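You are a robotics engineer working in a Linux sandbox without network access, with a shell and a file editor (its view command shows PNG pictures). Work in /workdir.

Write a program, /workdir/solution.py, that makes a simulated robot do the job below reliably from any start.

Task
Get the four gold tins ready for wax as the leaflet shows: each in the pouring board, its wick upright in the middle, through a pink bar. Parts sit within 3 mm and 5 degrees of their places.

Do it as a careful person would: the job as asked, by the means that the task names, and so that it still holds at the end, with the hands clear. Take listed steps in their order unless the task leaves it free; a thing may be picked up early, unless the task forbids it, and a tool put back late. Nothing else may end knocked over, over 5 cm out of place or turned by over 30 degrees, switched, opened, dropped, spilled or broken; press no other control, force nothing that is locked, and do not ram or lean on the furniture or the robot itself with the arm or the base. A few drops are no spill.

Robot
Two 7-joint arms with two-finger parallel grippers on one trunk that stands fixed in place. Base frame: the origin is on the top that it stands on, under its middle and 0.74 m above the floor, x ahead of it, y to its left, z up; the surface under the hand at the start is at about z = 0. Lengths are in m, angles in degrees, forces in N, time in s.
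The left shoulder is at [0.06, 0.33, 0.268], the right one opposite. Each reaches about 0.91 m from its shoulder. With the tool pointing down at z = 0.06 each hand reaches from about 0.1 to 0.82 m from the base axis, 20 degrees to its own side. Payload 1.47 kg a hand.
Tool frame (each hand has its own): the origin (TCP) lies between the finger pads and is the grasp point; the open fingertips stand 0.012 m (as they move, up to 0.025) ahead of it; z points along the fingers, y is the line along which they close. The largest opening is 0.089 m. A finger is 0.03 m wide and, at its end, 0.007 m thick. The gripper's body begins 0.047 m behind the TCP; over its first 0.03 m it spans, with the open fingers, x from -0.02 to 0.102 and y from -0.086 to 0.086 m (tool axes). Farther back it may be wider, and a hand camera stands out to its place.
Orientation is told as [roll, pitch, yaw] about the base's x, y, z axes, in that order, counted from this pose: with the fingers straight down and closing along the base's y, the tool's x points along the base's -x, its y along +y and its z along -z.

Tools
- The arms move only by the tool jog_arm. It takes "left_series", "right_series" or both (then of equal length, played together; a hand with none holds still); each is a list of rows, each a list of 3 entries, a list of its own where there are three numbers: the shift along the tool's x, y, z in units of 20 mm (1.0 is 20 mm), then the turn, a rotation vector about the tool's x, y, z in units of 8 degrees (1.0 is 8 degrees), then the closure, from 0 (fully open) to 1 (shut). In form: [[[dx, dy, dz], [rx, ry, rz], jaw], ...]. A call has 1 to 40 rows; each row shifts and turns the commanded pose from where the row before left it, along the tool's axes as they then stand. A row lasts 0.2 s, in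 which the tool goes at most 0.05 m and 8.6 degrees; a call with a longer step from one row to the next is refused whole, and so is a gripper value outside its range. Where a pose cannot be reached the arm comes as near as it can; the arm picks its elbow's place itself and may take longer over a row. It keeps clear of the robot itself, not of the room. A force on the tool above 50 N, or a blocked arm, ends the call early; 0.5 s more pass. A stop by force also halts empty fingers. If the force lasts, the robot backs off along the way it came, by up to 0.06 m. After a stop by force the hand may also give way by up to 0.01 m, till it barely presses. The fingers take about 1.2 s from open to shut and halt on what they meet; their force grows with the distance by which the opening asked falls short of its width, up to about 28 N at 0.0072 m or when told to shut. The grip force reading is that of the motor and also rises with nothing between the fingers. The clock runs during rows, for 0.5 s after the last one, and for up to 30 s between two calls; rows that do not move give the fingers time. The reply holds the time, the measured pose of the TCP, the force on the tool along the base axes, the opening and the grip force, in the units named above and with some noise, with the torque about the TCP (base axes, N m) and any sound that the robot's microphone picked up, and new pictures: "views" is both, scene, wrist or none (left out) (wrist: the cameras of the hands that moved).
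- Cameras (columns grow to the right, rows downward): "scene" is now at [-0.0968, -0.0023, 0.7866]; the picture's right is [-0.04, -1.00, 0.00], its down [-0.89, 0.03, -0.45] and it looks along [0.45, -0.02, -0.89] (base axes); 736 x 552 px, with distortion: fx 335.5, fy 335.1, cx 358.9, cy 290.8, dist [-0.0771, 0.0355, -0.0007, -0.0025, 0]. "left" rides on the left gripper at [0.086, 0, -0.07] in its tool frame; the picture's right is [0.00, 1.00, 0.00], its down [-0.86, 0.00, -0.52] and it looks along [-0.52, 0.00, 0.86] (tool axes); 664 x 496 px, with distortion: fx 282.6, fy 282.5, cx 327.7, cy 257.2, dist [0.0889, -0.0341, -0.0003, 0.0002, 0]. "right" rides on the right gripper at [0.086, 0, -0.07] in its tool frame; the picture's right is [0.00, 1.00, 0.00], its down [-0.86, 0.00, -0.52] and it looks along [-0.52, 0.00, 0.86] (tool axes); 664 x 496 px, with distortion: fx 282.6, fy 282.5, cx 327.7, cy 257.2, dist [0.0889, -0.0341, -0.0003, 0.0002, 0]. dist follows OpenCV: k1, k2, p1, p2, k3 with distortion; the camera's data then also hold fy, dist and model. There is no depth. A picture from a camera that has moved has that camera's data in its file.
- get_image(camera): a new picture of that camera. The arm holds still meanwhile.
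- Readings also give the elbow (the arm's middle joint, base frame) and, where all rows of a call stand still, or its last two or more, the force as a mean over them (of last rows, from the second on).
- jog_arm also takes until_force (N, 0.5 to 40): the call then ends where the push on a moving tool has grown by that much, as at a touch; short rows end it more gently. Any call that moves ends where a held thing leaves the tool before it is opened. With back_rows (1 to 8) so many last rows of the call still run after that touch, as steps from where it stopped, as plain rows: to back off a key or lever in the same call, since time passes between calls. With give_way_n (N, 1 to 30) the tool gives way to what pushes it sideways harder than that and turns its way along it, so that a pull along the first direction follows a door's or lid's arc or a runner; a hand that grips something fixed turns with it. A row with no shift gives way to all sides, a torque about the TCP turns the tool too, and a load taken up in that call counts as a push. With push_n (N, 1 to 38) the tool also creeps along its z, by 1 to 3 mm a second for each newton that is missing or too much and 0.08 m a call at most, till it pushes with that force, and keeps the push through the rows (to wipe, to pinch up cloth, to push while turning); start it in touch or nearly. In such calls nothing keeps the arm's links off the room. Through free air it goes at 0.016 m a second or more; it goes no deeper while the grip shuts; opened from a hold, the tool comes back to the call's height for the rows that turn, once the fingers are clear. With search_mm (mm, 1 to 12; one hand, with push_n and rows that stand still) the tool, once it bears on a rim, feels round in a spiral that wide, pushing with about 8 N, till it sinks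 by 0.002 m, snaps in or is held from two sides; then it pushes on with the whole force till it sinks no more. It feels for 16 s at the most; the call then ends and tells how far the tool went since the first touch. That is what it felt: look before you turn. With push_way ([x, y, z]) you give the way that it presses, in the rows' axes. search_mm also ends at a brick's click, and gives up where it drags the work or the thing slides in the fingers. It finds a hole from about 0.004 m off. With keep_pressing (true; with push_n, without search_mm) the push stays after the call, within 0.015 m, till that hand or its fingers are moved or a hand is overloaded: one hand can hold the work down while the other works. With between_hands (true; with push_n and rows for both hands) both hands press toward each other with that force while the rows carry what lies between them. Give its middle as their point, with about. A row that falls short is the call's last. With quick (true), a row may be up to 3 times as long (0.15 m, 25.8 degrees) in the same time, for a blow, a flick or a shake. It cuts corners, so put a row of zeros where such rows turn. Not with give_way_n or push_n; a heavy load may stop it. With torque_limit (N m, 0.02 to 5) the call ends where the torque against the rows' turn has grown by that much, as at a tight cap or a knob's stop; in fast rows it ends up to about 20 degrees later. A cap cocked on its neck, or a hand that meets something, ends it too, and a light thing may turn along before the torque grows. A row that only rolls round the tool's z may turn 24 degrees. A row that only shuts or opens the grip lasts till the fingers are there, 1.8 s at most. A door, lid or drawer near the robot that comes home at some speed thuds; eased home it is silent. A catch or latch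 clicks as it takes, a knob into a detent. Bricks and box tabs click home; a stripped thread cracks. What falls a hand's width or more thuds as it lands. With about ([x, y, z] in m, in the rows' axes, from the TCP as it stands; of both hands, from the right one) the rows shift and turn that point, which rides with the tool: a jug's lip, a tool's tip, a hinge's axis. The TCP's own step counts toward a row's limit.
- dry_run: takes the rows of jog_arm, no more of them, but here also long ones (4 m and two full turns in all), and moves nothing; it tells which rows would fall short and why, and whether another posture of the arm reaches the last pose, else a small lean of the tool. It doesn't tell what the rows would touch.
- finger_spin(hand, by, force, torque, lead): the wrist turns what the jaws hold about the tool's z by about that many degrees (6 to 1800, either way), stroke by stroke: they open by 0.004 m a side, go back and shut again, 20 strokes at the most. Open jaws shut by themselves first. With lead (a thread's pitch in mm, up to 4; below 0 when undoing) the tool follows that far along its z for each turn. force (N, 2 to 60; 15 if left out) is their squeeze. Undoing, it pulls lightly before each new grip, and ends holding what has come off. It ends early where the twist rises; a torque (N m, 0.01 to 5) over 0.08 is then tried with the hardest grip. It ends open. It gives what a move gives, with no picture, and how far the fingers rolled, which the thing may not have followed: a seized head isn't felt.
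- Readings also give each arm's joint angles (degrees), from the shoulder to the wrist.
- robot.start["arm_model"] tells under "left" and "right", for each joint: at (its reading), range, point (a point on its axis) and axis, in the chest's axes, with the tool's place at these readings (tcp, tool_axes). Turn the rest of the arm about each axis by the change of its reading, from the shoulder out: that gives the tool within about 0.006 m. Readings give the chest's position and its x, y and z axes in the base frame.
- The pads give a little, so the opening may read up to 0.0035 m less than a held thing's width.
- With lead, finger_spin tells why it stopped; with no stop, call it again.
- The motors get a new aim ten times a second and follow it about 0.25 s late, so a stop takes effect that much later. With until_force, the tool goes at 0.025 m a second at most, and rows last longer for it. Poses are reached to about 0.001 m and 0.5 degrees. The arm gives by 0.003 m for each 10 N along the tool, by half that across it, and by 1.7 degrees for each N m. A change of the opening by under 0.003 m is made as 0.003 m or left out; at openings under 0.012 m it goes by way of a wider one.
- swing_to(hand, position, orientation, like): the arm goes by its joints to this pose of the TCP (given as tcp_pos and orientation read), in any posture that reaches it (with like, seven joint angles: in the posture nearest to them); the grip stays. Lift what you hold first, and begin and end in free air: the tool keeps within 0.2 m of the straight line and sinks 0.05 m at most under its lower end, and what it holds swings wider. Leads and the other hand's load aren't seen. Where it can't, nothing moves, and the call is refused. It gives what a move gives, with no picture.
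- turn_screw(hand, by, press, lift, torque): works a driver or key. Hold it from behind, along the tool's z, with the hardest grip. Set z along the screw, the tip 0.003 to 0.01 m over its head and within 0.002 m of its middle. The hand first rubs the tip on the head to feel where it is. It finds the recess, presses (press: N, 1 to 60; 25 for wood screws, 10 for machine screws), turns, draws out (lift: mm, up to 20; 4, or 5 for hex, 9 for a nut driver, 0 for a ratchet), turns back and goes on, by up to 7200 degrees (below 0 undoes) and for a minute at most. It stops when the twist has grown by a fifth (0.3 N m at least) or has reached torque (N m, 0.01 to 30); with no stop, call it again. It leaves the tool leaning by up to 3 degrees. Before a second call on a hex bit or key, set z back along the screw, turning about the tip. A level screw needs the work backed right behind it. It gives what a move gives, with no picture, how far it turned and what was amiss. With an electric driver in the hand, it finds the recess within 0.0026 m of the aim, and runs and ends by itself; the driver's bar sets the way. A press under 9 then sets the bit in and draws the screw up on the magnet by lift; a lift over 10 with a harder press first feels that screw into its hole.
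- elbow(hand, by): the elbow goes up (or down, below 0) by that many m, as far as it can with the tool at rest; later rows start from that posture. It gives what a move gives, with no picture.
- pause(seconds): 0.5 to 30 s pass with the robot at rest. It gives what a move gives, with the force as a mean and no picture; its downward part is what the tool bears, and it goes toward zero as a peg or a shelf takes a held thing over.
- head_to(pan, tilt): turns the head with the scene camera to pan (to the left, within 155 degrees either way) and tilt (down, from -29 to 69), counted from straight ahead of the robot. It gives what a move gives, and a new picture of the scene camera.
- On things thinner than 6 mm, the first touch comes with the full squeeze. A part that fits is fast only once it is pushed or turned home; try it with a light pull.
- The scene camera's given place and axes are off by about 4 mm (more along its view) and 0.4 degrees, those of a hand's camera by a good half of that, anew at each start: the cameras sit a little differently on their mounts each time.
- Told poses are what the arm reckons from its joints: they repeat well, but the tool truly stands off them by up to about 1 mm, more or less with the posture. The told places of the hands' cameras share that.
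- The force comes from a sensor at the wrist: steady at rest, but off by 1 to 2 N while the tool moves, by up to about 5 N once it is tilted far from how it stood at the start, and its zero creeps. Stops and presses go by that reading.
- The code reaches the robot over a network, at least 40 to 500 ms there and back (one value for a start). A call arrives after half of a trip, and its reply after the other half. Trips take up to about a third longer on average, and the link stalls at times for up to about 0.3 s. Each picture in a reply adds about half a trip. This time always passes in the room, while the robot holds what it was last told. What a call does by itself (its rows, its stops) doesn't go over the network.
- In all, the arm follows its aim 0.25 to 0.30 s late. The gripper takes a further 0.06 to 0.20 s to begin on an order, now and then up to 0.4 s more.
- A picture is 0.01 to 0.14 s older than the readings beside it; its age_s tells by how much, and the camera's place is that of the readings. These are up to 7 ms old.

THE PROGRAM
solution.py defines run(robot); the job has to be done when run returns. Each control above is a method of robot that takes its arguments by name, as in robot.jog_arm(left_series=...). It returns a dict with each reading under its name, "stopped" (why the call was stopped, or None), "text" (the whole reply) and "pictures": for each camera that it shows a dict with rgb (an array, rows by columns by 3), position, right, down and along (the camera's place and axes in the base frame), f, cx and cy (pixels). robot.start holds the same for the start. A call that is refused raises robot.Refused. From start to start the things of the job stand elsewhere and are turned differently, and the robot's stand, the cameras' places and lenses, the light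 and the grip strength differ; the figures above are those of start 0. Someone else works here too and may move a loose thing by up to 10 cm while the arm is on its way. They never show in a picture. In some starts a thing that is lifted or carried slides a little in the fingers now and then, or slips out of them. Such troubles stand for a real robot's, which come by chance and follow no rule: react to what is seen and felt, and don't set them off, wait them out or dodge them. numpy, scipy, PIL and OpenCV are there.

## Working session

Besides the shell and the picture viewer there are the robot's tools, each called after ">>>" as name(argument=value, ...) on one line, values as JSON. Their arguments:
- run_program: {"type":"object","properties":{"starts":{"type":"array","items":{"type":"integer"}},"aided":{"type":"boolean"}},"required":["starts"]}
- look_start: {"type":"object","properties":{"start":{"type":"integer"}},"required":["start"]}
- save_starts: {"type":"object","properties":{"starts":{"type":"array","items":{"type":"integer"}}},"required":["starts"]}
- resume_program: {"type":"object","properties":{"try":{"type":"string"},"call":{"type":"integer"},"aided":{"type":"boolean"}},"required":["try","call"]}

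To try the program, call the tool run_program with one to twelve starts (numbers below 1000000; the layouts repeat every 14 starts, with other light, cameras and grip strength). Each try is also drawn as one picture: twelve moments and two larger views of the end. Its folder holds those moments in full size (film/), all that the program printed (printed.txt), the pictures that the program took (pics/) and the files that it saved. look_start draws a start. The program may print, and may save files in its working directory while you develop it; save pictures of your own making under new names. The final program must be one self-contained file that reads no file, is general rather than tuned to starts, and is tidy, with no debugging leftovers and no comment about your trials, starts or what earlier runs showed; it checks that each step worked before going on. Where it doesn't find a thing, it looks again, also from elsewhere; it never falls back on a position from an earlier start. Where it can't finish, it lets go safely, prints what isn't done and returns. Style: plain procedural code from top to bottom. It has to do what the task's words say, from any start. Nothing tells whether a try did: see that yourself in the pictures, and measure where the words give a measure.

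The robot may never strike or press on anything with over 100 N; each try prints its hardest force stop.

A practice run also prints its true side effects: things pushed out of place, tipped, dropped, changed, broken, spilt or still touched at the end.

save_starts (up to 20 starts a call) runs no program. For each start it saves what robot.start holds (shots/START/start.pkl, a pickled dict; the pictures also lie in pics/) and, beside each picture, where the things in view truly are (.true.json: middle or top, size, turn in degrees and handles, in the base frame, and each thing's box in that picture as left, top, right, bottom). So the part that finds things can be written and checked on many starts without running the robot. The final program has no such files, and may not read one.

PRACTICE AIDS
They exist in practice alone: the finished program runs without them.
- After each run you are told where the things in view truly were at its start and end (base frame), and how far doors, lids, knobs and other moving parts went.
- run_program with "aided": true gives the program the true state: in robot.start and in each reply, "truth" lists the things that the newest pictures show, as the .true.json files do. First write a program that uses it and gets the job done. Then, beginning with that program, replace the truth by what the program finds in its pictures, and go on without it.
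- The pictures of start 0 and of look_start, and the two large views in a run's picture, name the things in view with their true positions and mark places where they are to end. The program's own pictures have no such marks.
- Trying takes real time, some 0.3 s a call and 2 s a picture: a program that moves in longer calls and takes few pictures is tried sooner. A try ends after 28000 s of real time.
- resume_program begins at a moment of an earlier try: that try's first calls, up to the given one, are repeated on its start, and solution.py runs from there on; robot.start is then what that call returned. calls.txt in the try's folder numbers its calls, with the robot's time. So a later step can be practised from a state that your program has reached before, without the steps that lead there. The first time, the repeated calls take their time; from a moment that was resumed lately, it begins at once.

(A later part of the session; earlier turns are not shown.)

View /tmp/l.png

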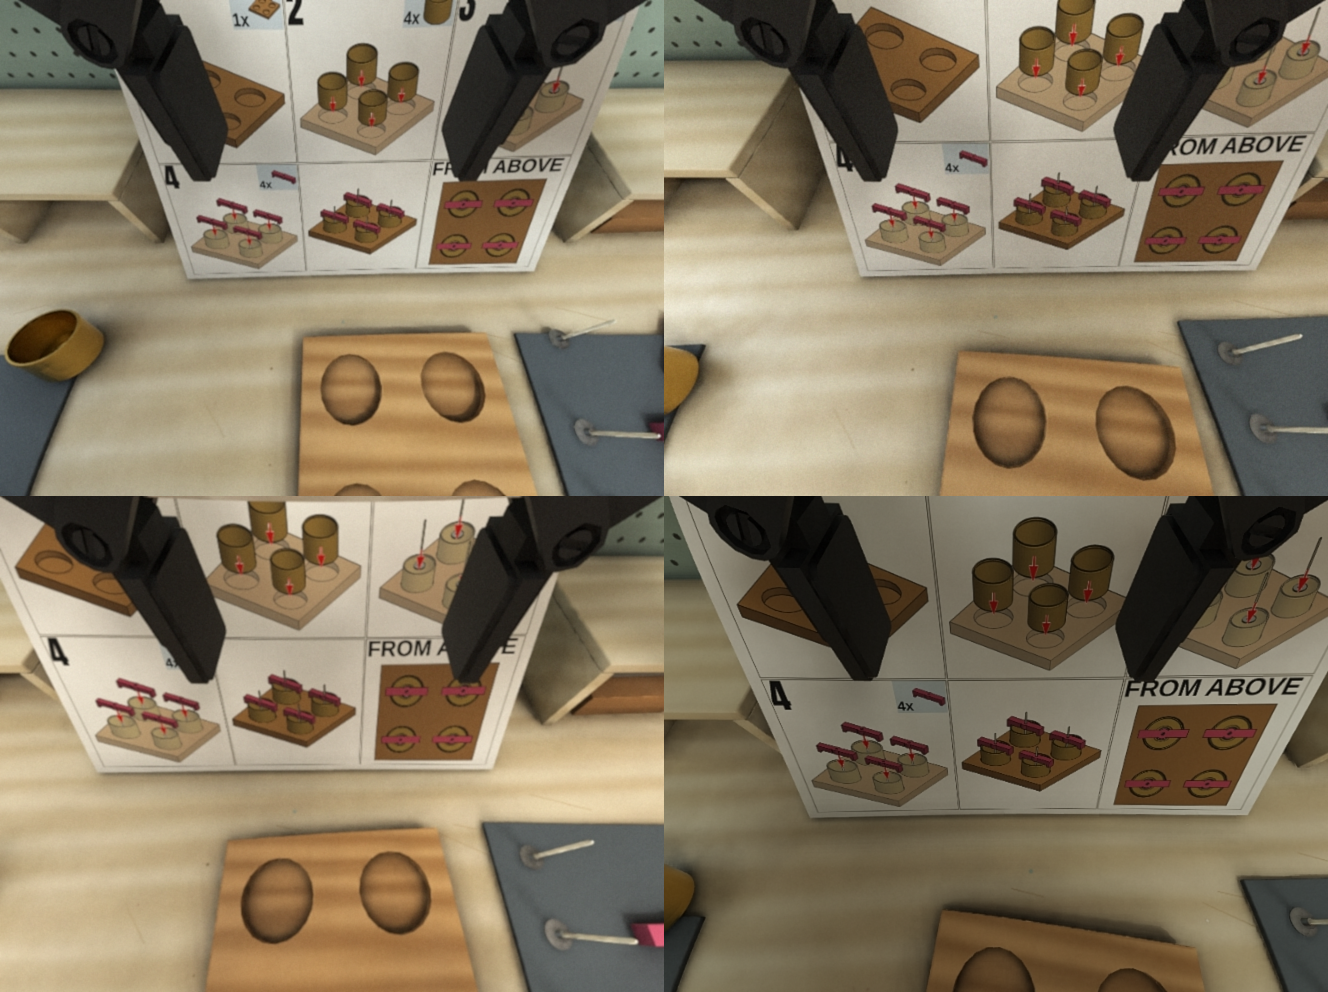

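View /tmp/r.png

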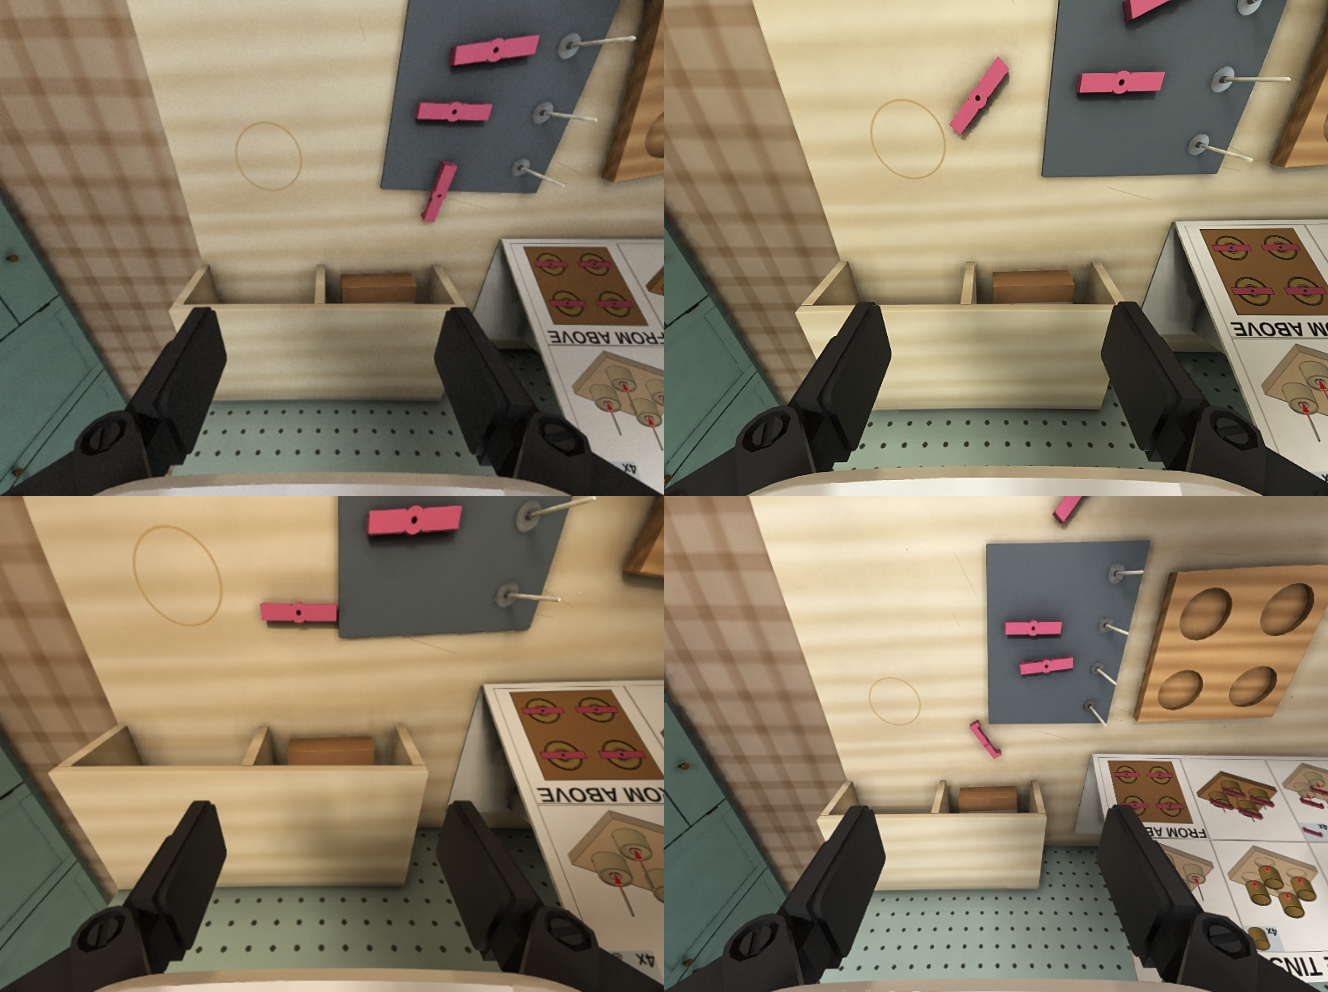

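```bash
mkdir -p /workdir/dev; cd /workdir; cat > dev/base.py <<'EOF'
import numpy as np, cv2, pickle, time
from scipy.spatial.transform import Rotation as Rot
R0 = np.diag([-1.0, 1.0, -1.0])
def ori(roll=0, pitch=0, yaw=0):
    return Rot.from_euler('xyz', [roll, pitch, yaw], degrees=True).as_matrix() @ R0
class Ctx: pass
S = Ctx()
def init(robot):
    S.robot = robot; S.last = robot.start; S.jaw = {'left':0.0,'right':0.0}; S.n=0; S.log=[]
def pose(h):
    return np.array(S.last[h+'_tcp_pos']), ori(*S.last[h+'_orientation'])
def rows_to(p0,R0_,p1,R1,jaw,step=0.04,turn=8.0,nmin=1):
    rv = Rot.from_matrix(R0_.T@R1).as_rotvec()
    n = int(max(nmin, np.ceil(np.linalg.norm(p1-p0)/step), np.ceil(np.degrees(np.linalg.norm(rv))/turn)))
    rows=[]; R=R0_
    for i in range(n):
        rows.append([list(map(float,R.T@(p1-p0)/n/0.02)), list(map(float,np.degrees(rv)/n/8)), float(jaw)])
        R = R@Rot.from_rotvec(rv/n).as_matrix()
    return rows
def move(h,p,R=None,jaw=None,step=0.04,hold=0,**kw):
    p0,R0_=pose(h)
    if R is None: R=R0_
    if jaw is not None: S.jaw[h]=jaw
    rows=rows_to(p0,R0_,np.array(p,float),R,S.jaw[h],step)
    rows+=[[[0,0,0],[0,0,0],S.jaw[h]]]*hold
    for i in range(0,len(rows),40):
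        S.last=S.robot.jog_arm(**{h+'_series':rows[i:i+40]},**kw)
    q,Q=pose(h)
    print('move',h,np.round(p,4),'err',np.round((q-p)*1000,1),np.round(np.degrees(Rot.from_matrix(Q@R.T).as_rotvec()),2),S.last['stopped'],'t',S.last['clock'],'F',S.last[h+'_wrist_force'],'w',S.last[h+'_gripper_width'],S.last[h+'_grip_force'],S.last[h+'_joint angles'])
    return S.last
def snap(c,name):
    r=S.robot.get_image(camera=c)
    pic=r['pictures'][c]
    d=dict(pic=pic,read={k:v for k,v in r.items() if k not in('pictures',)})
    pickle.dump(d,open(name+'.pkl','wb'))
    cv2.imwrite(name+'.png',pic['rgb'][:,:,::-1])
    return r
def things(r,name): return [t for t in (r['truth']['things'] if isinstance(r['truth'],dict) else r['truth']) if t['name']==name]
EOF
cat > dev/e1.py <<'EOF'
def run(robot):
    init(robot)
    print(robot.start['truth'])
    # leaflet close-ups
    move('left',[0.40,-0.02,0.28],ori(0,-25,0))
    r=snap('left','leaf1'); print(r.keys()); print(r['text'])
    move('left',[0.42,-0.13,0.17],ori(0,-25,0))
    snap('left','leaf2')
    move('left',[0.42,-0.04,0.17],ori(0,-25,0))
    snap('left','leaf3')
    move('left',[0.33,-0.12,0.22],ori(0,0,0))
    snap('left','board1')
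    move('left',[0.33,-0.085,0.08],ori(0,0,0))
    snap('left','board2')
    move('left',[0.30,0.28,0.22],ori(0,0,0))
    snap('left','tins1')
    move('left',[0.28,0.231,0.09],ori(0,0,0))
    snap('left','tins2')
    move('left',[0.234,0.231,0.08],ori(0,0,0))
    snap('left','tins3')
    move('left',[0.32,0.231,0.075],ori(0,0,0))
    snap('left','tins4')
    move('left',[0.30,0.28,0.25],ori(0,0,0))
    move('right',[0.32,-0.35,0.22],ori(0,0,0))
    snap('right','w1')
    move('right',[0.308,-0.303,0.11],ori(0,0,0))
    snap('right','w2')
    move('right',[0.308,-0.41,0.11],ori(0,0,0))
    move('right',[0.35,-0.41,0.05],ori(0,0,0))
    snap('right','b1')
    move('right',[0.308,-0.41,0.05],ori(0,0,0))
    snap('right','b2')
    move('right',[0.308,-0.41,0.15],ori(0,0,0))
    move('right',[0.308,-0.40,0.15],ori(0,0,90))
    snap('right','b3')
    move('right',[0.308,-0.40,0.05],ori(0,0,90))
    snap('right','b4')
    move('right',[0.308,-0.40,0.2],ori(0,0,90))
    snap('scene','sc')
EOF
cat dev/base.py dev/e1.py > solution.py
```

```text
(no output)
```

>>> run_program(starts=[0], aided=true)

```text
start 0: the program ran to its end; ended at 35 s after 35 calls; force stops 0; side effects: none; picture: runs/003_start0/film.png
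truly, at the start (base frame, m): pouring board middle [0.284, -0.129, 0.011], turned -96.0 degrees; gold tin middle [0.239, 0.311, 0.027], turned 89.0 degrees; waxed wick middle [0.196, -0.303, 0.043], turned -90.0 degrees; gold tin middle [0.353, 0.343, 0.027], turned -50.0 degrees; waxed wick middle [0.252, -0.303, 0.043], turned -90.0 degrees; wick bar middle [0.252, -0.4, 0.014], turned -90.0 degrees; gold tin middle [0.234, 0.231, 0.027], turned -90.0 degrees; waxed wick middle [0.308, -0.303, 0.043], turned -90.0 degrees; wick bar middle [0.308, -0.4, 0.014], turned -90.0 degrees; gold tin middle [0.381, 0.221, 0.026], turned -100.0 degrees; waxed wick middle [0.364, -0.303, 0.043], turned -90.0 degrees; wick bar middle [0.405, -0.368, 0.011], turned -154.0 degrees; wick leaflet middle [0.526, -0.082, 0.133], turned -93.0 degrees; wick board middle [0.28, -0.365, 0.003], turned -90.0 degrees; kraft card bundle middle [0.6, -0.46, 0.017], turned -88.0 degrees
truly, at the end (base frame, m): pouring board middle [0.284, -0.129, 0.011], turned -96.0 degrees; gold tin middle [0.239, 0.311, 0.027], turned 89.0 degrees; waxed wick middle [0.196, -0.303, 0.043], turned -90.0 degrees; wick bar middle [0.171, -0.434, 0.011], turned 4.0 degrees; gold tin middle [0.353, 0.343, 0.027], turned -50.0 degrees; waxed wick middle [0.252, -0.303, 0.043], turned -90.0 degrees; wick bar middle [0.252, -0.4, 0.014], turned -90.0 degrees; gold tin middle [0.234, 0.231, 0.027], turned -90.0 degrees; waxed wick middle [0.308, -0.303, 0.043], turned -90.0 degrees; wick bar middle [0.308, -0.4, 0.014], turned -90.0 degrees; gold tin middle [0.381, 0.221, 0.026], turned -100.0 degrees; waxed wick middle [0.364, -0.303, 0.043], turned -90.0 degrees; wick bar middle [0.405, -0.368, 0.011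], turned -154.0 degrees; wick board middle [0.28, -0.365, 0.003], turned -90.0 degrees; tin board middle [0.28, 0.275, 0.003], turned -90.0 degrees; kraft card bundle middle [0.6, -0.46, 0.017], turned -88.0 degrees
-0.4] [0.2 0.2 0.1] None t 6.7 F [0.3, 0.1, 0.0] w 0.0888 0.1 [27.8, 13.2, 34.4, 104.5, -8.1, 65.0, -115.1]
move left [ 0.33  -0.085  0.08 ] err [ 0.8  0.  -0.2] [ 0.1  0.1 -0. ] None t 8.5 F [-0.1, 0.4, -0.2] w 0.0888 0.1 [26.9, 19.7, 31.0, 121.4, -14.9, 42.6, -112.5]
move left [0.3  0.28 0.22] err [-0.7 -0.1 -0.8] [-0.3 -0.3 -0.1] None t 11.6 F [-0.1, 0.0, 0.0] w 0.0888 0.0 [16.7, -48.0, -4.3, 156.8, -3.1, 70.8, -165.2]
move left [0.28  0.231 0.09 ] err [0.6 0.7 0.1] [ 0.   0.1 -0.1] None t 13.5 F [0.1, 0.2, 0.1] w 0.0888 0.1 [23.4, -34.1, 0.8, 172.2, 0.7, 42.0, -156.5]
move left [0.234 0.231 0.08 ] err [ 0.2  0.2 -0.2] [-0.  -0.1 -0.1] None t 15.0 F [0.1, 0.2, -0.2] w 0.0888 0.0 [26.8, -46.8, 4.5, 180.4, 4.5, 46.3, -153.3]
move left [0.32  0.231 0.075] err [0.4 0.3 0. ] [-0.1  0.1  0. ] None t 16.7 F [-0.1, 0.1, 0.1] w 0.0888 0.1 [21.1, -20.8, -0.4, 166.4, -0.1, 34.4, -159.3]
move left [0.3  0.28 0.25] err [-1.6 -0.9  0.7] [ 0.1 -0.2  0. ] None t 18.7 F [0.1, 0.0, 0.1] w 0.0888 0.1 [18.4, -48.5, -4.7, 151.8, -3.8, 76.5, -163.9]
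move right [ 0.32 -0.35  0.22] err [-0.1  0.3  0.2] [-0.1  0.  -0.1] None t 20.8 F [0.0, -0.1, 0.1] w 0.0888 0.1 [-44.8, -52.2, 32.7, 152.8, 26.0, 76.0, 150.0]
move right [ 0.308 -0.303  0.11 ] err [-0.4  0.5  0.3] [-0.1  0.1 -0.1] None t 22.6 F [0.0, -0.2, 0.3] w 0.0888 0.1 [-37.2, -49.0, 48.8, 166.5, 41.5, 58.6, 154.9]
move right [ 0.308 -0.41   0.11 ] err [ 0.5 -0.5 -0.3] [ 0.2 -0.  -0.1] None t 24.2 F [0.0, -0.1, -0.2] w 0.0888 0.0 [-53.1, -39.1, 39.3, 165.6, 31.1, 51.1, 138.5]
move right [ 0.35 -0.41  0.05] err [ 0.5  0.2 -0.3] [0.  0.2 0. ] None t 25.3 F [0.0, 0.0, 0.3] w 0.0888 0.2 [-63.6, -15.6, 53.6, 161.9, 25.4, 30.2, 146.6]
move right [ 0.308 -0.41   0.05 ] err [-0.1  0.   0.1] [-0.1 -0.6  0.4] None t 26.6 F [-0.4, -0.1, 0.0] w 0.0888 0.0 [-54.9, -24.8, 46.1, 169.6, 34.6, 32.3, 138.0]
move right [ 0.308 -0.41   0.15 ] err [-0.2 -0.2  0. ] [-0.1  0.3 -0.1] None t 28.4 F [0.0, 0.1, -0.1] w 0.0888 0.0 [-53.7, -45.6, 36.0, 161.8, 28.4, 61.2, 138.7]
move right [ 0.308 -0.4    0.15 ] err [ 0.1  0.  -0.3] [0.5 0.2 0. ] None t 31.6 F [0.0, -0.2, 0.2] w 0.0888 0.0 [-32.9, -40.1, 17.4, 163.3, 13.8, 56.7, 62.8]
move right [ 0.308 -0.4    0.05 ] err [-0.1  0.2  0.6] [-0.3  0.1 -0.2] None t 33.1 F [0.3, 0.1, 0.1] w 0.0888 0.1 [-33.5, -20.9, 22.5, 170.9, 15.4, 29.4, 64.4]
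move right [ 0.308 -0.4    0.2  ] err [-0.1 -1.  -0.6] [-0.1 -0.3 -0.2] None t 35.0 F [0.0, -0.1, -0.2] w 0.0888 0.0 [-34.0, -45.2, 16.1, 157.6, 12.4, 66.6, 62.7]
```

```bash
cd /workdir/runs/003_start0; ls . pics film; head -c 5000 printed.txt; cat calls.txt | head -20; python3 -c "
from PIL import Image
import glob
def sheet(names,out):
    W=Image.new('RGB',(664*2,496*2))
    for j,n in enumerate(names): W.paste(Image.open(glob.glob('**/'+n+'.png',recursive=True)[0]).rotate(180),((j%2)*664,(j//2)*496))
    W.save(out)
sheet(['leaf1','leaf2','leaf3','board2'],'/tmp/a.png')
sheet(['tins1','tins2','tins3','tins4'],'/tmp/b.png')
sheet(['w1','w2','b1','b4'],'/tmp/c.png')
"
```

```text
.:
b1.pkl
b1.png
b2.pkl
b2.png
b3.pkl
b3.png
b4.pkl
b4.png
board1.pkl
board1.png
board2.pkl
board2.png
calls.txt
film
film.png
leaf1.pkl
leaf1.png
leaf2.pkl
leaf2.png
leaf3.pkl
leaf3.png
pics
printed.txt
sc.pkl
sc.png
solution.py
tins1.pkl
tins1.png
tins2.pkl
tins2.png
tins3.pkl
tins3.png
tins4.pkl
tins4.png
w1.pkl
w1.png
w2.pkl
w2.png

film:
00_0s.png
01_5s.png
02_5s.png
03_12s.png
04_17s.png
05_23s.png
06_23s.png
07_28s.png
08_35s.png
09_35s.png
10_35s.png
11_35s.png

pics:
000_left.json
000_left.png
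000_right.json
000_right.png
000_scene.json
000_scene.png
002_left.json
002_left.png
004_left.json
004_left.png
006_left.json
006_left.png
009_left.json
009_left.png
011_left.json
011_left.png
014_left.json
014_left.png
016_left.json
016_left.png
018_left.json
018_left.png
021_left.json
021_left.png
024_right.json
024_right.png
027_right.json
027_right.png
030_right.json
030_right.png
032_right.json
032_right.png
036_right.json
036_right.png
038_right.json
038_right.png
041_scene.json
041_scene.png
[{'name': 'pouring board', 'centre': [0.284, -0.129, 0.011], 'size': [0.19, 0.19, 0.022], 'yaw': -96.0, 'tilt': 0, 'foot_top_z': [0.0, 0.022]}, {'name': 'gold tin', 'centre': [0.239, 0.311, 0.027], 'size': [0.056, 0.056, 0.042], 'yaw': 89.0, 'tilt': 0, 'foot_top_z': [0.006, 0.048]}, {'name': 'waxed wick', 'centre': [0.196, -0.303, 0.043], 'size': [0.02, 0.02, 0.073], 'yaw': -90.0, 'tilt': 0, 'foot_top_z': [0.006, 0.079]}, {'name': 'gold tin', 'centre': [0.353, 0.343, 0.027], 'size': [0.056, 0.056, 0.042], 'yaw': -50.0, 'tilt': 0, 'foot_top_z': [0.006, 0.048]}, {'name': 'waxed wick', 'centre': [0.252, -0.303, 0.043], 'size': [0.02, 0.02, 0.073], 'yaw': -90.0, 'tilt': 0, 'foot_top_z': [0.006, 0.079]}, {'name': 'wick bar', 'centre': [0.252, -0.4, 0.014], 'size': [0.072, 0.017, 0.016], 'yaw': -90.0, 'tilt': 0, 'foot_top_z': [0.006, 0.022]}, {'name': 'gold tin', 'centre': [0.234, 0.231, 0.027], 'size': [0.056, 0.056, 0.042], 'yaw': -90.0, 'tilt': 0, 'foot_top_z': [0.006, 0.048]}, {'name': 'waxed wick', 'centre': [0.308, -0.303, 0.043], 'size': [0.02, 0.02, 0.073], 'yaw': -90.0, 'tilt': 0, 'foot_top_z': [0.006, 0.079]}, {'name': 'wick bar', 'centre': [0.308, -0.4, 0.014], 'size': [0.072, 0.017, 0.016], 'yaw': -90.0, 'tilt': 0, 'foot_top_z': [0.006, 0.022]}, {'name': 'gold tin', 'centre':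 [0.381, 0.221, 0.026], 'size': [0.056, 0.056, 0.042], 'yaw': -100.0, 'tilt': 13, 'foot_top_z': [-0.001, 0.054]}, {'name': 'waxed wick', 'centre': [0.364, -0.303, 0.043], 'size': [0.02, 0.02, 0.073], 'yaw': -90.0, 'tilt': 0, 'foot_top_z': [0.006, 0.079]}, {'name': 'wick bar', 'centre': [0.405, -0.368, 0.011], 'size': [0.072, 0.017, 0.016], 'yaw': -154.0, 'tilt': 5, 'foot_top_z': [0.0, 0.022]}, {'name': 'wick leaflet', 'centre': [0.526, -0.082, 0.133], 'size': [0.42, 0.193, 0.265], 'yaw': -93.0, 'tilt': 0, 'foot_top_z': [0.0, 0.265]}, {'name': 'wick board', 'centre': [0.28, -0.365, 0.003], 'size': [0.19, 0.23, 0.006], 'yaw': -90.0, 'tilt': 0, 'foot_top_z': [0.0, 0.006]}, {'name': 'kraft card bundle', 'centre': [0.6, -0.46, 0.017], 'size': [0.105, 0.148, 0.034], 'yaw': -88.0, 'tilt': 0, 'foot_top_z': [0.0, 0.034]}]
move left [ 0.4  -0.02  0.28] err [-0.1 -0.3  0.1] [ 0.  -0.2  0.1] None t 1.5 F [-0.7, -1.5, -0.3] w 0.0888 0.0 [27.0, -10.0, 24.8, 124.4, -20.2, 50.6, -116.8]
dict_keys(['stopped', 'text', 'taken', 'truth', 'pictures'])
taken
move left [ 0.42 -0.13  0.17] err [-0.5  0.2 -0.2] [ 0.09  0.4  -0.16] None t 3.3 F [-0.4, -0.6, -0.2] w 0.0888 0.1 [32.6, 19.1, 27.9, 109.1, -41.6, 47.9, -94.9]
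move left [ 0.42 -0.04  0.17] err [0.  0.2 0.2] [-0.27 -0.2   0.07] None t 4.9 F [-0.4, -0.9, -0.2] w 0.0888 0.2 [24.4, 4.6, 27.0, 127.6, -36.7, 37.4, -101.4]
move left [ 0.33 -0.12  0.22] err [-0.7 -0.4 -0.4] [0.2 0.2 0.1] None t 6.7 F [0.3, 0.1, 0.0] w 0.0888 0.1 [27.8, 13.2, 34.4, 104.5, -8.1, 65.0, -115.1]
move left [ 0.33  -0.085  0.08 ] err [ 0.8  0.  -0.2] [ 0.1  0.1 -0. ] None t 8.5 F [-0.1, 0.4, -0.2] w 0.0888 0.1 [26.9, 19.7, 31.0, 121.4, -14.9, 42.6, -112.5]
move left [0.3  0.28 0.22] err [-0.7 -0.1 -0.8] [-0.3 -0.3 -0.1] None t 11.6 F [-0.1, 0.0, 0.0] w 0.0888 0.0 [16.7, -48.0, -4.3, 156.8, -3.1, 70.8, -165.2]
move left [0.28  0.231 0.09 ] err [0.6 0.7 0.1] [ 0.   0.1 -0.1] None t 13.5 F [0.1, 0.2, 0.1] w 0.0888 0.1 [23.4, -34.1, 0.8, 172.2, 0.7, 42.0, -156.5]
move left [0.234 0.231 0.08 ] err [ 0.2  0.2 -0.2] [-0.  -0.1 -0.1] None t 15.0 F [0.1, 0.2, -0.2] w 0.0888 0.0 [26.8, -46.8, 4.5, 180.4, 4.5, 46.3, -153.3]
move left [0.32  0.231 0.075] err [0.4 0.3 0. ] [-0.1  0.1  0. ] None t 16.7 F [-0.1, 0.1, 0.1] w 0.0888 0.1 [21.1, -20.8, -0.4, 166.4, -0.1, 34.4, -159.3]
move left [0.3  0.28 0.25] err [-1.6 -0.9  0.7] [ 0.1 -0.2  0. ] None t 18.7 F [0.1, 0.0, 0.1] w 0.0888 0.1 [18.4, -48.5, -4.7, 151.8, -3.8, 76.5, -163.9]
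move right [ 0.32 -0.35  0.22] err [-0.1  0.3  0.2] [-0.1  0.  -0.1] None t 20.8 F [0.0, -0.1, 0.1] w 0.0888 0.1 [-44.8, -52.2, 32.7, 152.8, 26.0, 76.0, 150.0]
move right [ 0.308 -0.303  0.11 ] err [-0.4  0.5  0.3] [-0.1  0.1 -0.1] None t 22.6 F [0.0, -0.2, 0.3] w 0.0888 0.1 [-37.2, -49.0, 48.8, 166.5, 41.5, 58.6, 154.9]
move right [ 0.308 -0.41   0.11 ] err [ 0.5 -0.5 -0.3] [ 0.2 -0.  -0.1] None t 24.2 F [0.0, -0.1, -0.2] w 0.0888 0.0 [-53.1, -39.1, 39.3, 165.6, 31.1, 51.1, 138.5]
move right [ 0.35 -0.41  0.05] err [ 0.5  0.2 -0.3] [0.  0.2 0. ] None t 25.3 F [0.0, 0.0, 0.3] w 0.0888 0.2 [-63.6, -15.6, 53.6, 161.9, 25.4, 30.2, 146.6]
move right [ 0.308 -0.41   0.05 ] err [-0.1  0.   0.1] [-0.1 -0.6  0.4] None t 26.6 F [-0.4, -0.1, 0.0] w 0.0888 0.0 [-54.9, -24.8, 46.1, 169.6, 34.6, 32.3, 138.0]
move right [ 0.308 -0.41   0.15 ] err [-0.2 -0.2  0. ] [-0.1  0.3 -0.1] None t 28.4 F [0.0, 0.1, -0.1] w 0.0888 0.0 [-53.7, -45.6, 36.0, 161.8, 28.4, 61.2, 138.7]
move right [ 0.308 -0.4    0.15 ] err [ 0.1  0.  -0.3] [0.5 0.2 0. ] None t 31.6 F [0.0, -0.2, 0.2] w 0.0888 0.0 [-32.9, -40.1, 17.4, 163.3, 13.8, 56.7, 62.8]
move right [ 0.308 -0.4    0.05 ] err [-0.1  0.2  0.6] [-0.3  0.1 -0.2] None t 33.1 F [0.3, 0.1, 0.1] w1 1.5 s jog_arm
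2 1.6 s get_image
3 3.3 s jog_arm
4 3.5 s get_image
5 4.9 s jog_arm
6 5.1 s get_image
7 6.7 s jog_arm
8 6.8 s get_image
9 8.5 s jog_arm
10 8.7 s get_image
11 11.6 s jog_arm
12 11.8 s get_image
13 13.5 s jog_arm
14 13.7 s get_image
15 15.0 s jog_arm
16 15.1 s get_image
17 16.7 s jog_arm
18 16.9 s get_image
19 18.7 s jog_arm
20 20.8 s jog_arm
```

View /tmp/a.png

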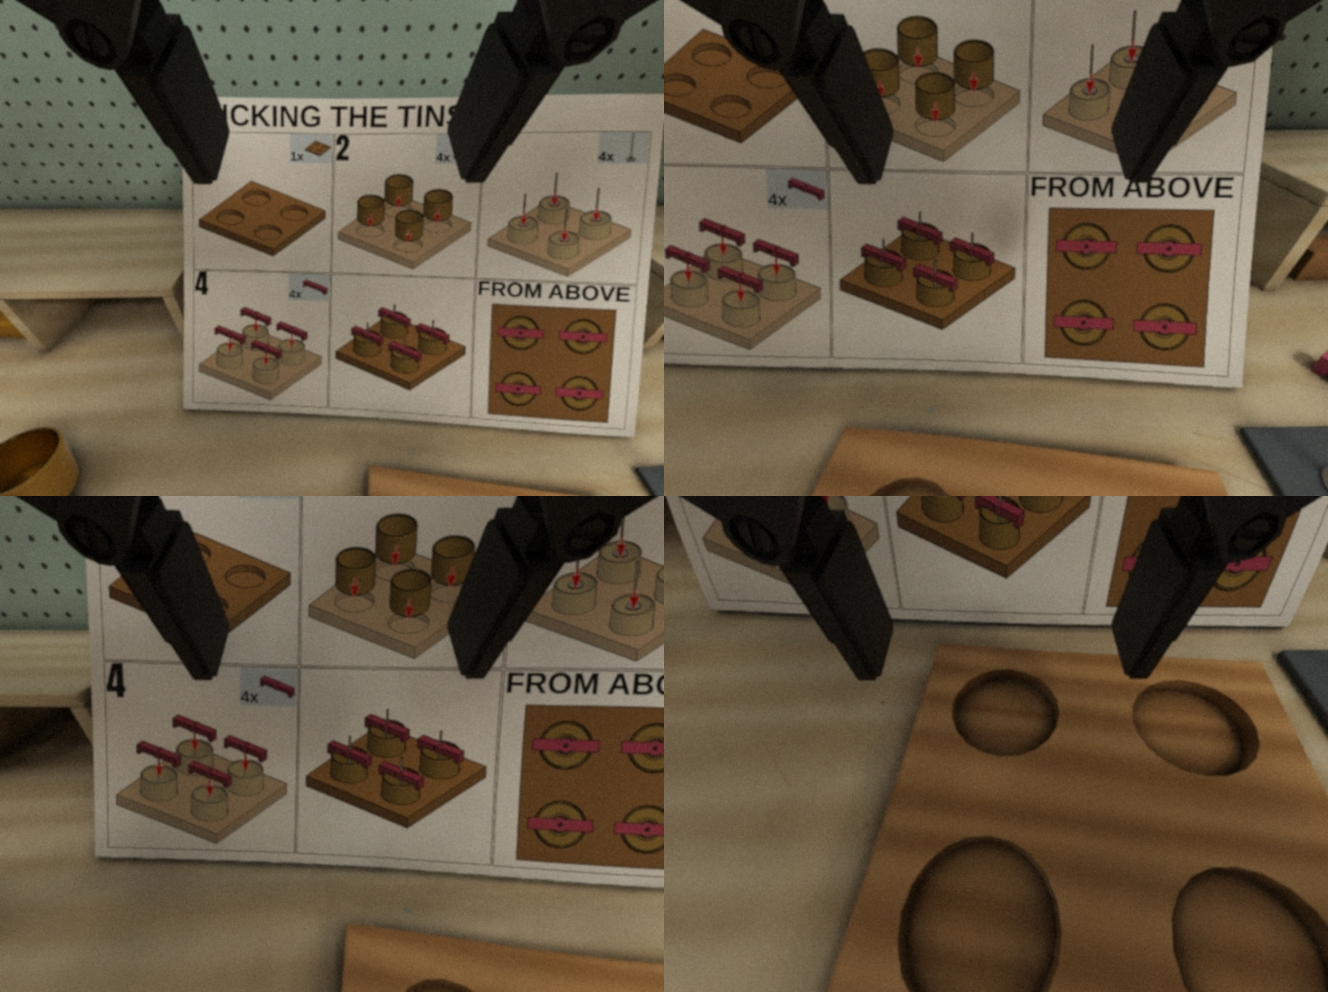

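View /tmp/b.png

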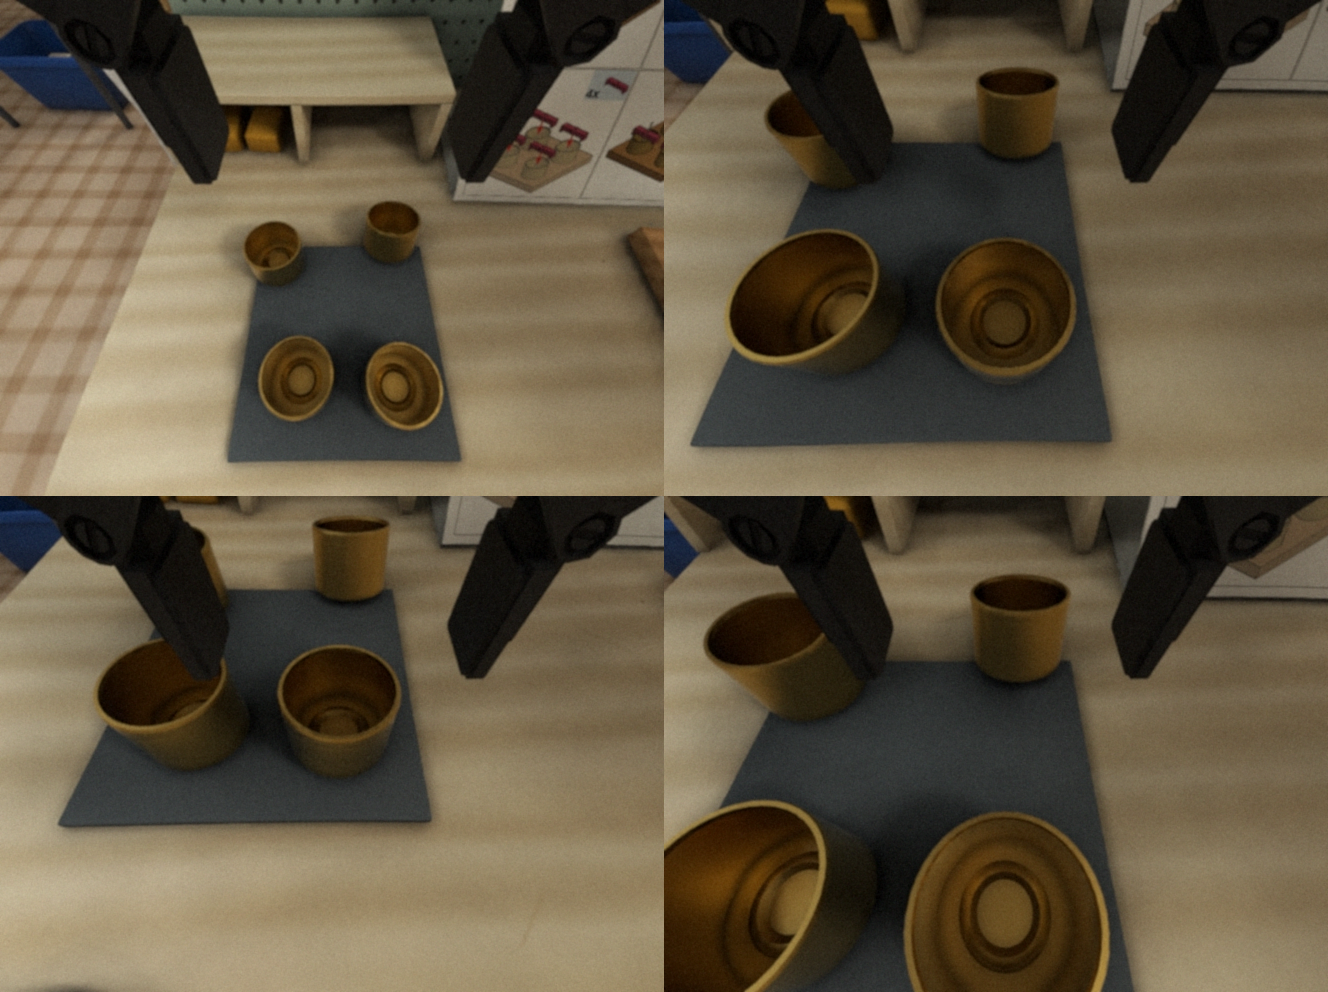

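View /tmp/c.png

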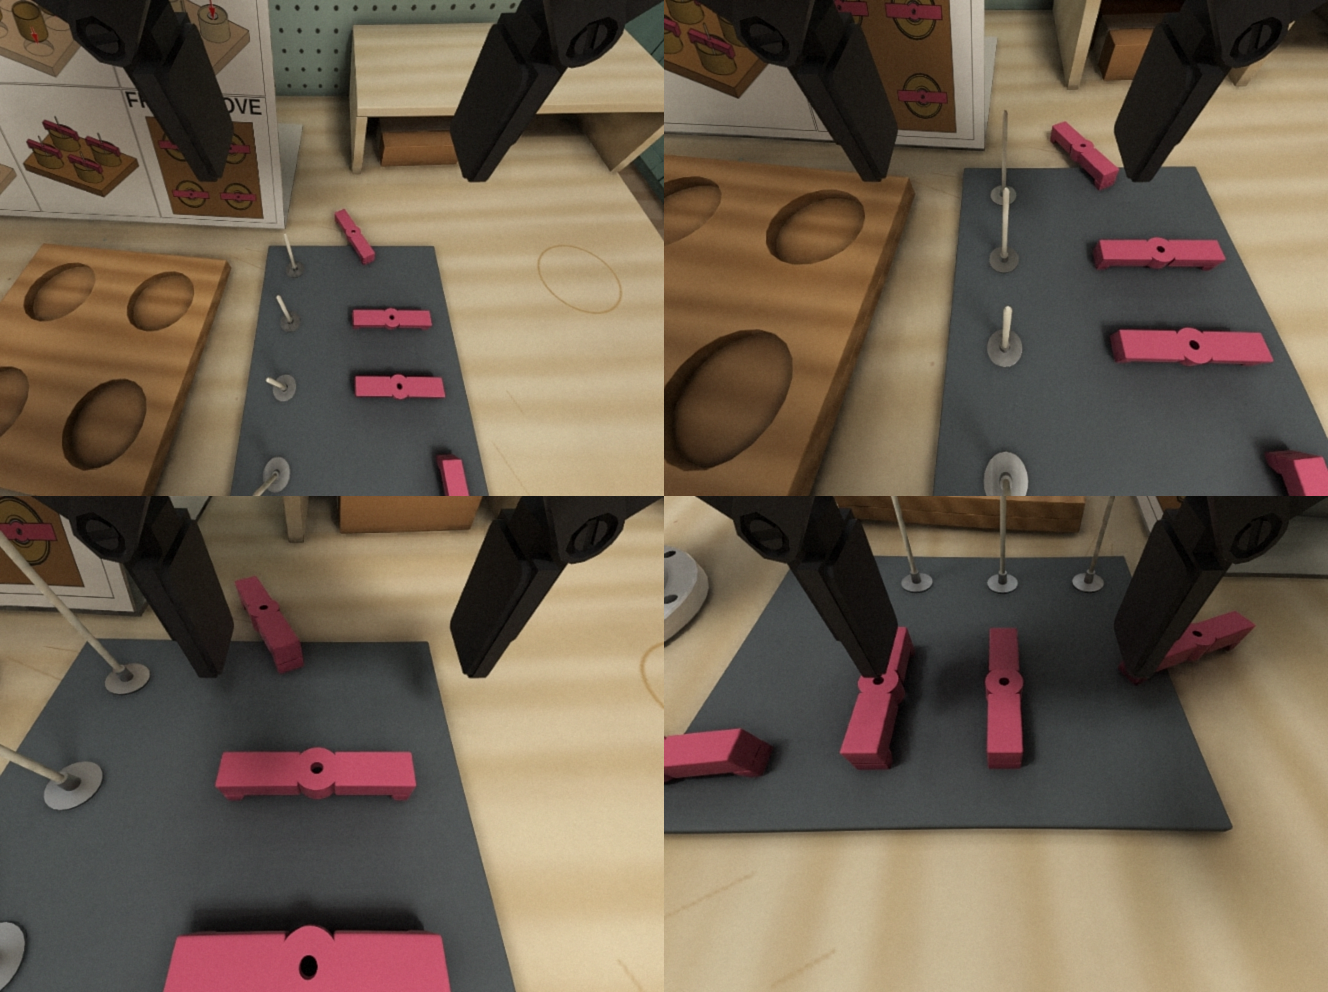

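```bash
cd /workdir; cat > dev/cam.py <<'EOF'
import numpy as np, cv2, pickle
def cam_of(pic):
    R=np.array([pic['right'],pic['down'],pic['along']],float).T
    u,_,vt=np.linalg.svd(R); R=u@vt
    return dict(p=np.array(pic['position'],float),R=R,fx=pic['f'],fy=pic['fy'],cx=pic['cx'],cy=pic['cy'],d=np.array(pic['dist'],float),rgb=pic['rgb'])
def project(c,P):
    q=(np.asarray(P,float)-c['p'])@c['R']
    x=q[...,0]/q[...,2]; y=q[...,1]/q[...,2]
    k1,k2,p1,p2,k3=c['d']; r2=x*x+y*y; g=1+r2*(k1+r2*(k2+r2*k3))
    xd=x*g+2*p1*x*y+p2*(r2+2*x*x); yd=y*g+p1*(r2+2*y*y)+2*p2*x*y
    return np.stack([c['fx']*xd+c['cx'],c['fy']*yd+c['cy']],-1)
def rays(c,uv):
    uv=np.asarray(uv,float)
    K=np.array([[c['fx'],0,c['cx']],[0,c['fy'],c['cy']],[0,0,1]])
    n=cv2.undistortPointsIter(uv.reshape(-1,1,2),K,c['d'],None,None,(3,50,1e-10)).reshape(-1,2)
    d=np.c_[n,np.ones(len(n))]@c['R'].T
    return (d/np.linalg.norm(d,axis=1)[:,None]).reshape(uv.shape[:-1]+(3,))
def onz(c,uv,z):
    d=rays(c,uv); t=(z-c['p'][2])/d[...,2]
    return c['p']+d*t[...,None]
def rect(c,cen,z,half,res,img=None):
    n=int(round(2*half/res))
    a=(np.arange(n)-(n-1)/2)*res
    X,Y=np.meshgrid(cen[0]-a,cen[1]-a,indexing='ij')
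    uv=project(c,np.stack([X,Y,np.full_like(X,z)],-1)).astype(np.float32)
    return cv2.remap(c['rgb'] if img is None else img,uv[...,0],uv[...,1],cv2.INTER_CUBIC)
def load(f): return cam_of(pickle.load(open(f,'rb'))['pic'])
def grid(im,res,every=0.005):
    im=im.copy(); n=im.shape[0]; c=(n-1)/2
    for k in range(-40,41):
        x=int(round(c+k*every/res))
        if 0<=x<n:
            L=12 if k%2 else 22
            cv2.line(im,(x,0),(x,L),(0,255,255),1); cv2.line(im,(0,x),(L,x),(0,255,255),1)
            cv2.line(im,(x,int(c)-3),(x,int(c)+3),(0,255,255),1); cv2.line(im,(int(c)-3,x),(int(c)+3,x),(0,255,255),1)
    return im
def save(f,im): cv2.imwrite(f,im[:,:,::-1])
EOF
cd runs/003_start0; python3 -c "
import sys; sys.path.insert(0,'/workdir/dev')
from cam import *
g=lambda im:(255*(im/255.)**0.6).astype(np.uint8)
a=grid(g(rect(load('b1.pkl'),(0.252,-0.4),0.022,0.04,0.000125)),0.000125)
b=grid(g(rect(load('b1.pkl'),(0.308,-0.4),0.022,0.04,0.000125)),0.000125)
c=grid(g(rect(load('tins4.pkl'),(0.234,0.231),0.048,0.04,0.000125)),0.000125)
d=grid(g(rect(load('tins4.pkl'),(0.234,0.231),0.009,0.04,0.000125)),0.000125)
save('/tmp/a.png',np.vstack([np.hstack([a,b]),np.hstack([c,d])]))
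a=grid(g(rect(load('board1.pkl'),(0.284,-0.129),0.022,0.125,0.00025)),0.00025)
save('/tmp/b.png',a)
"
```

```text
(no output)
```

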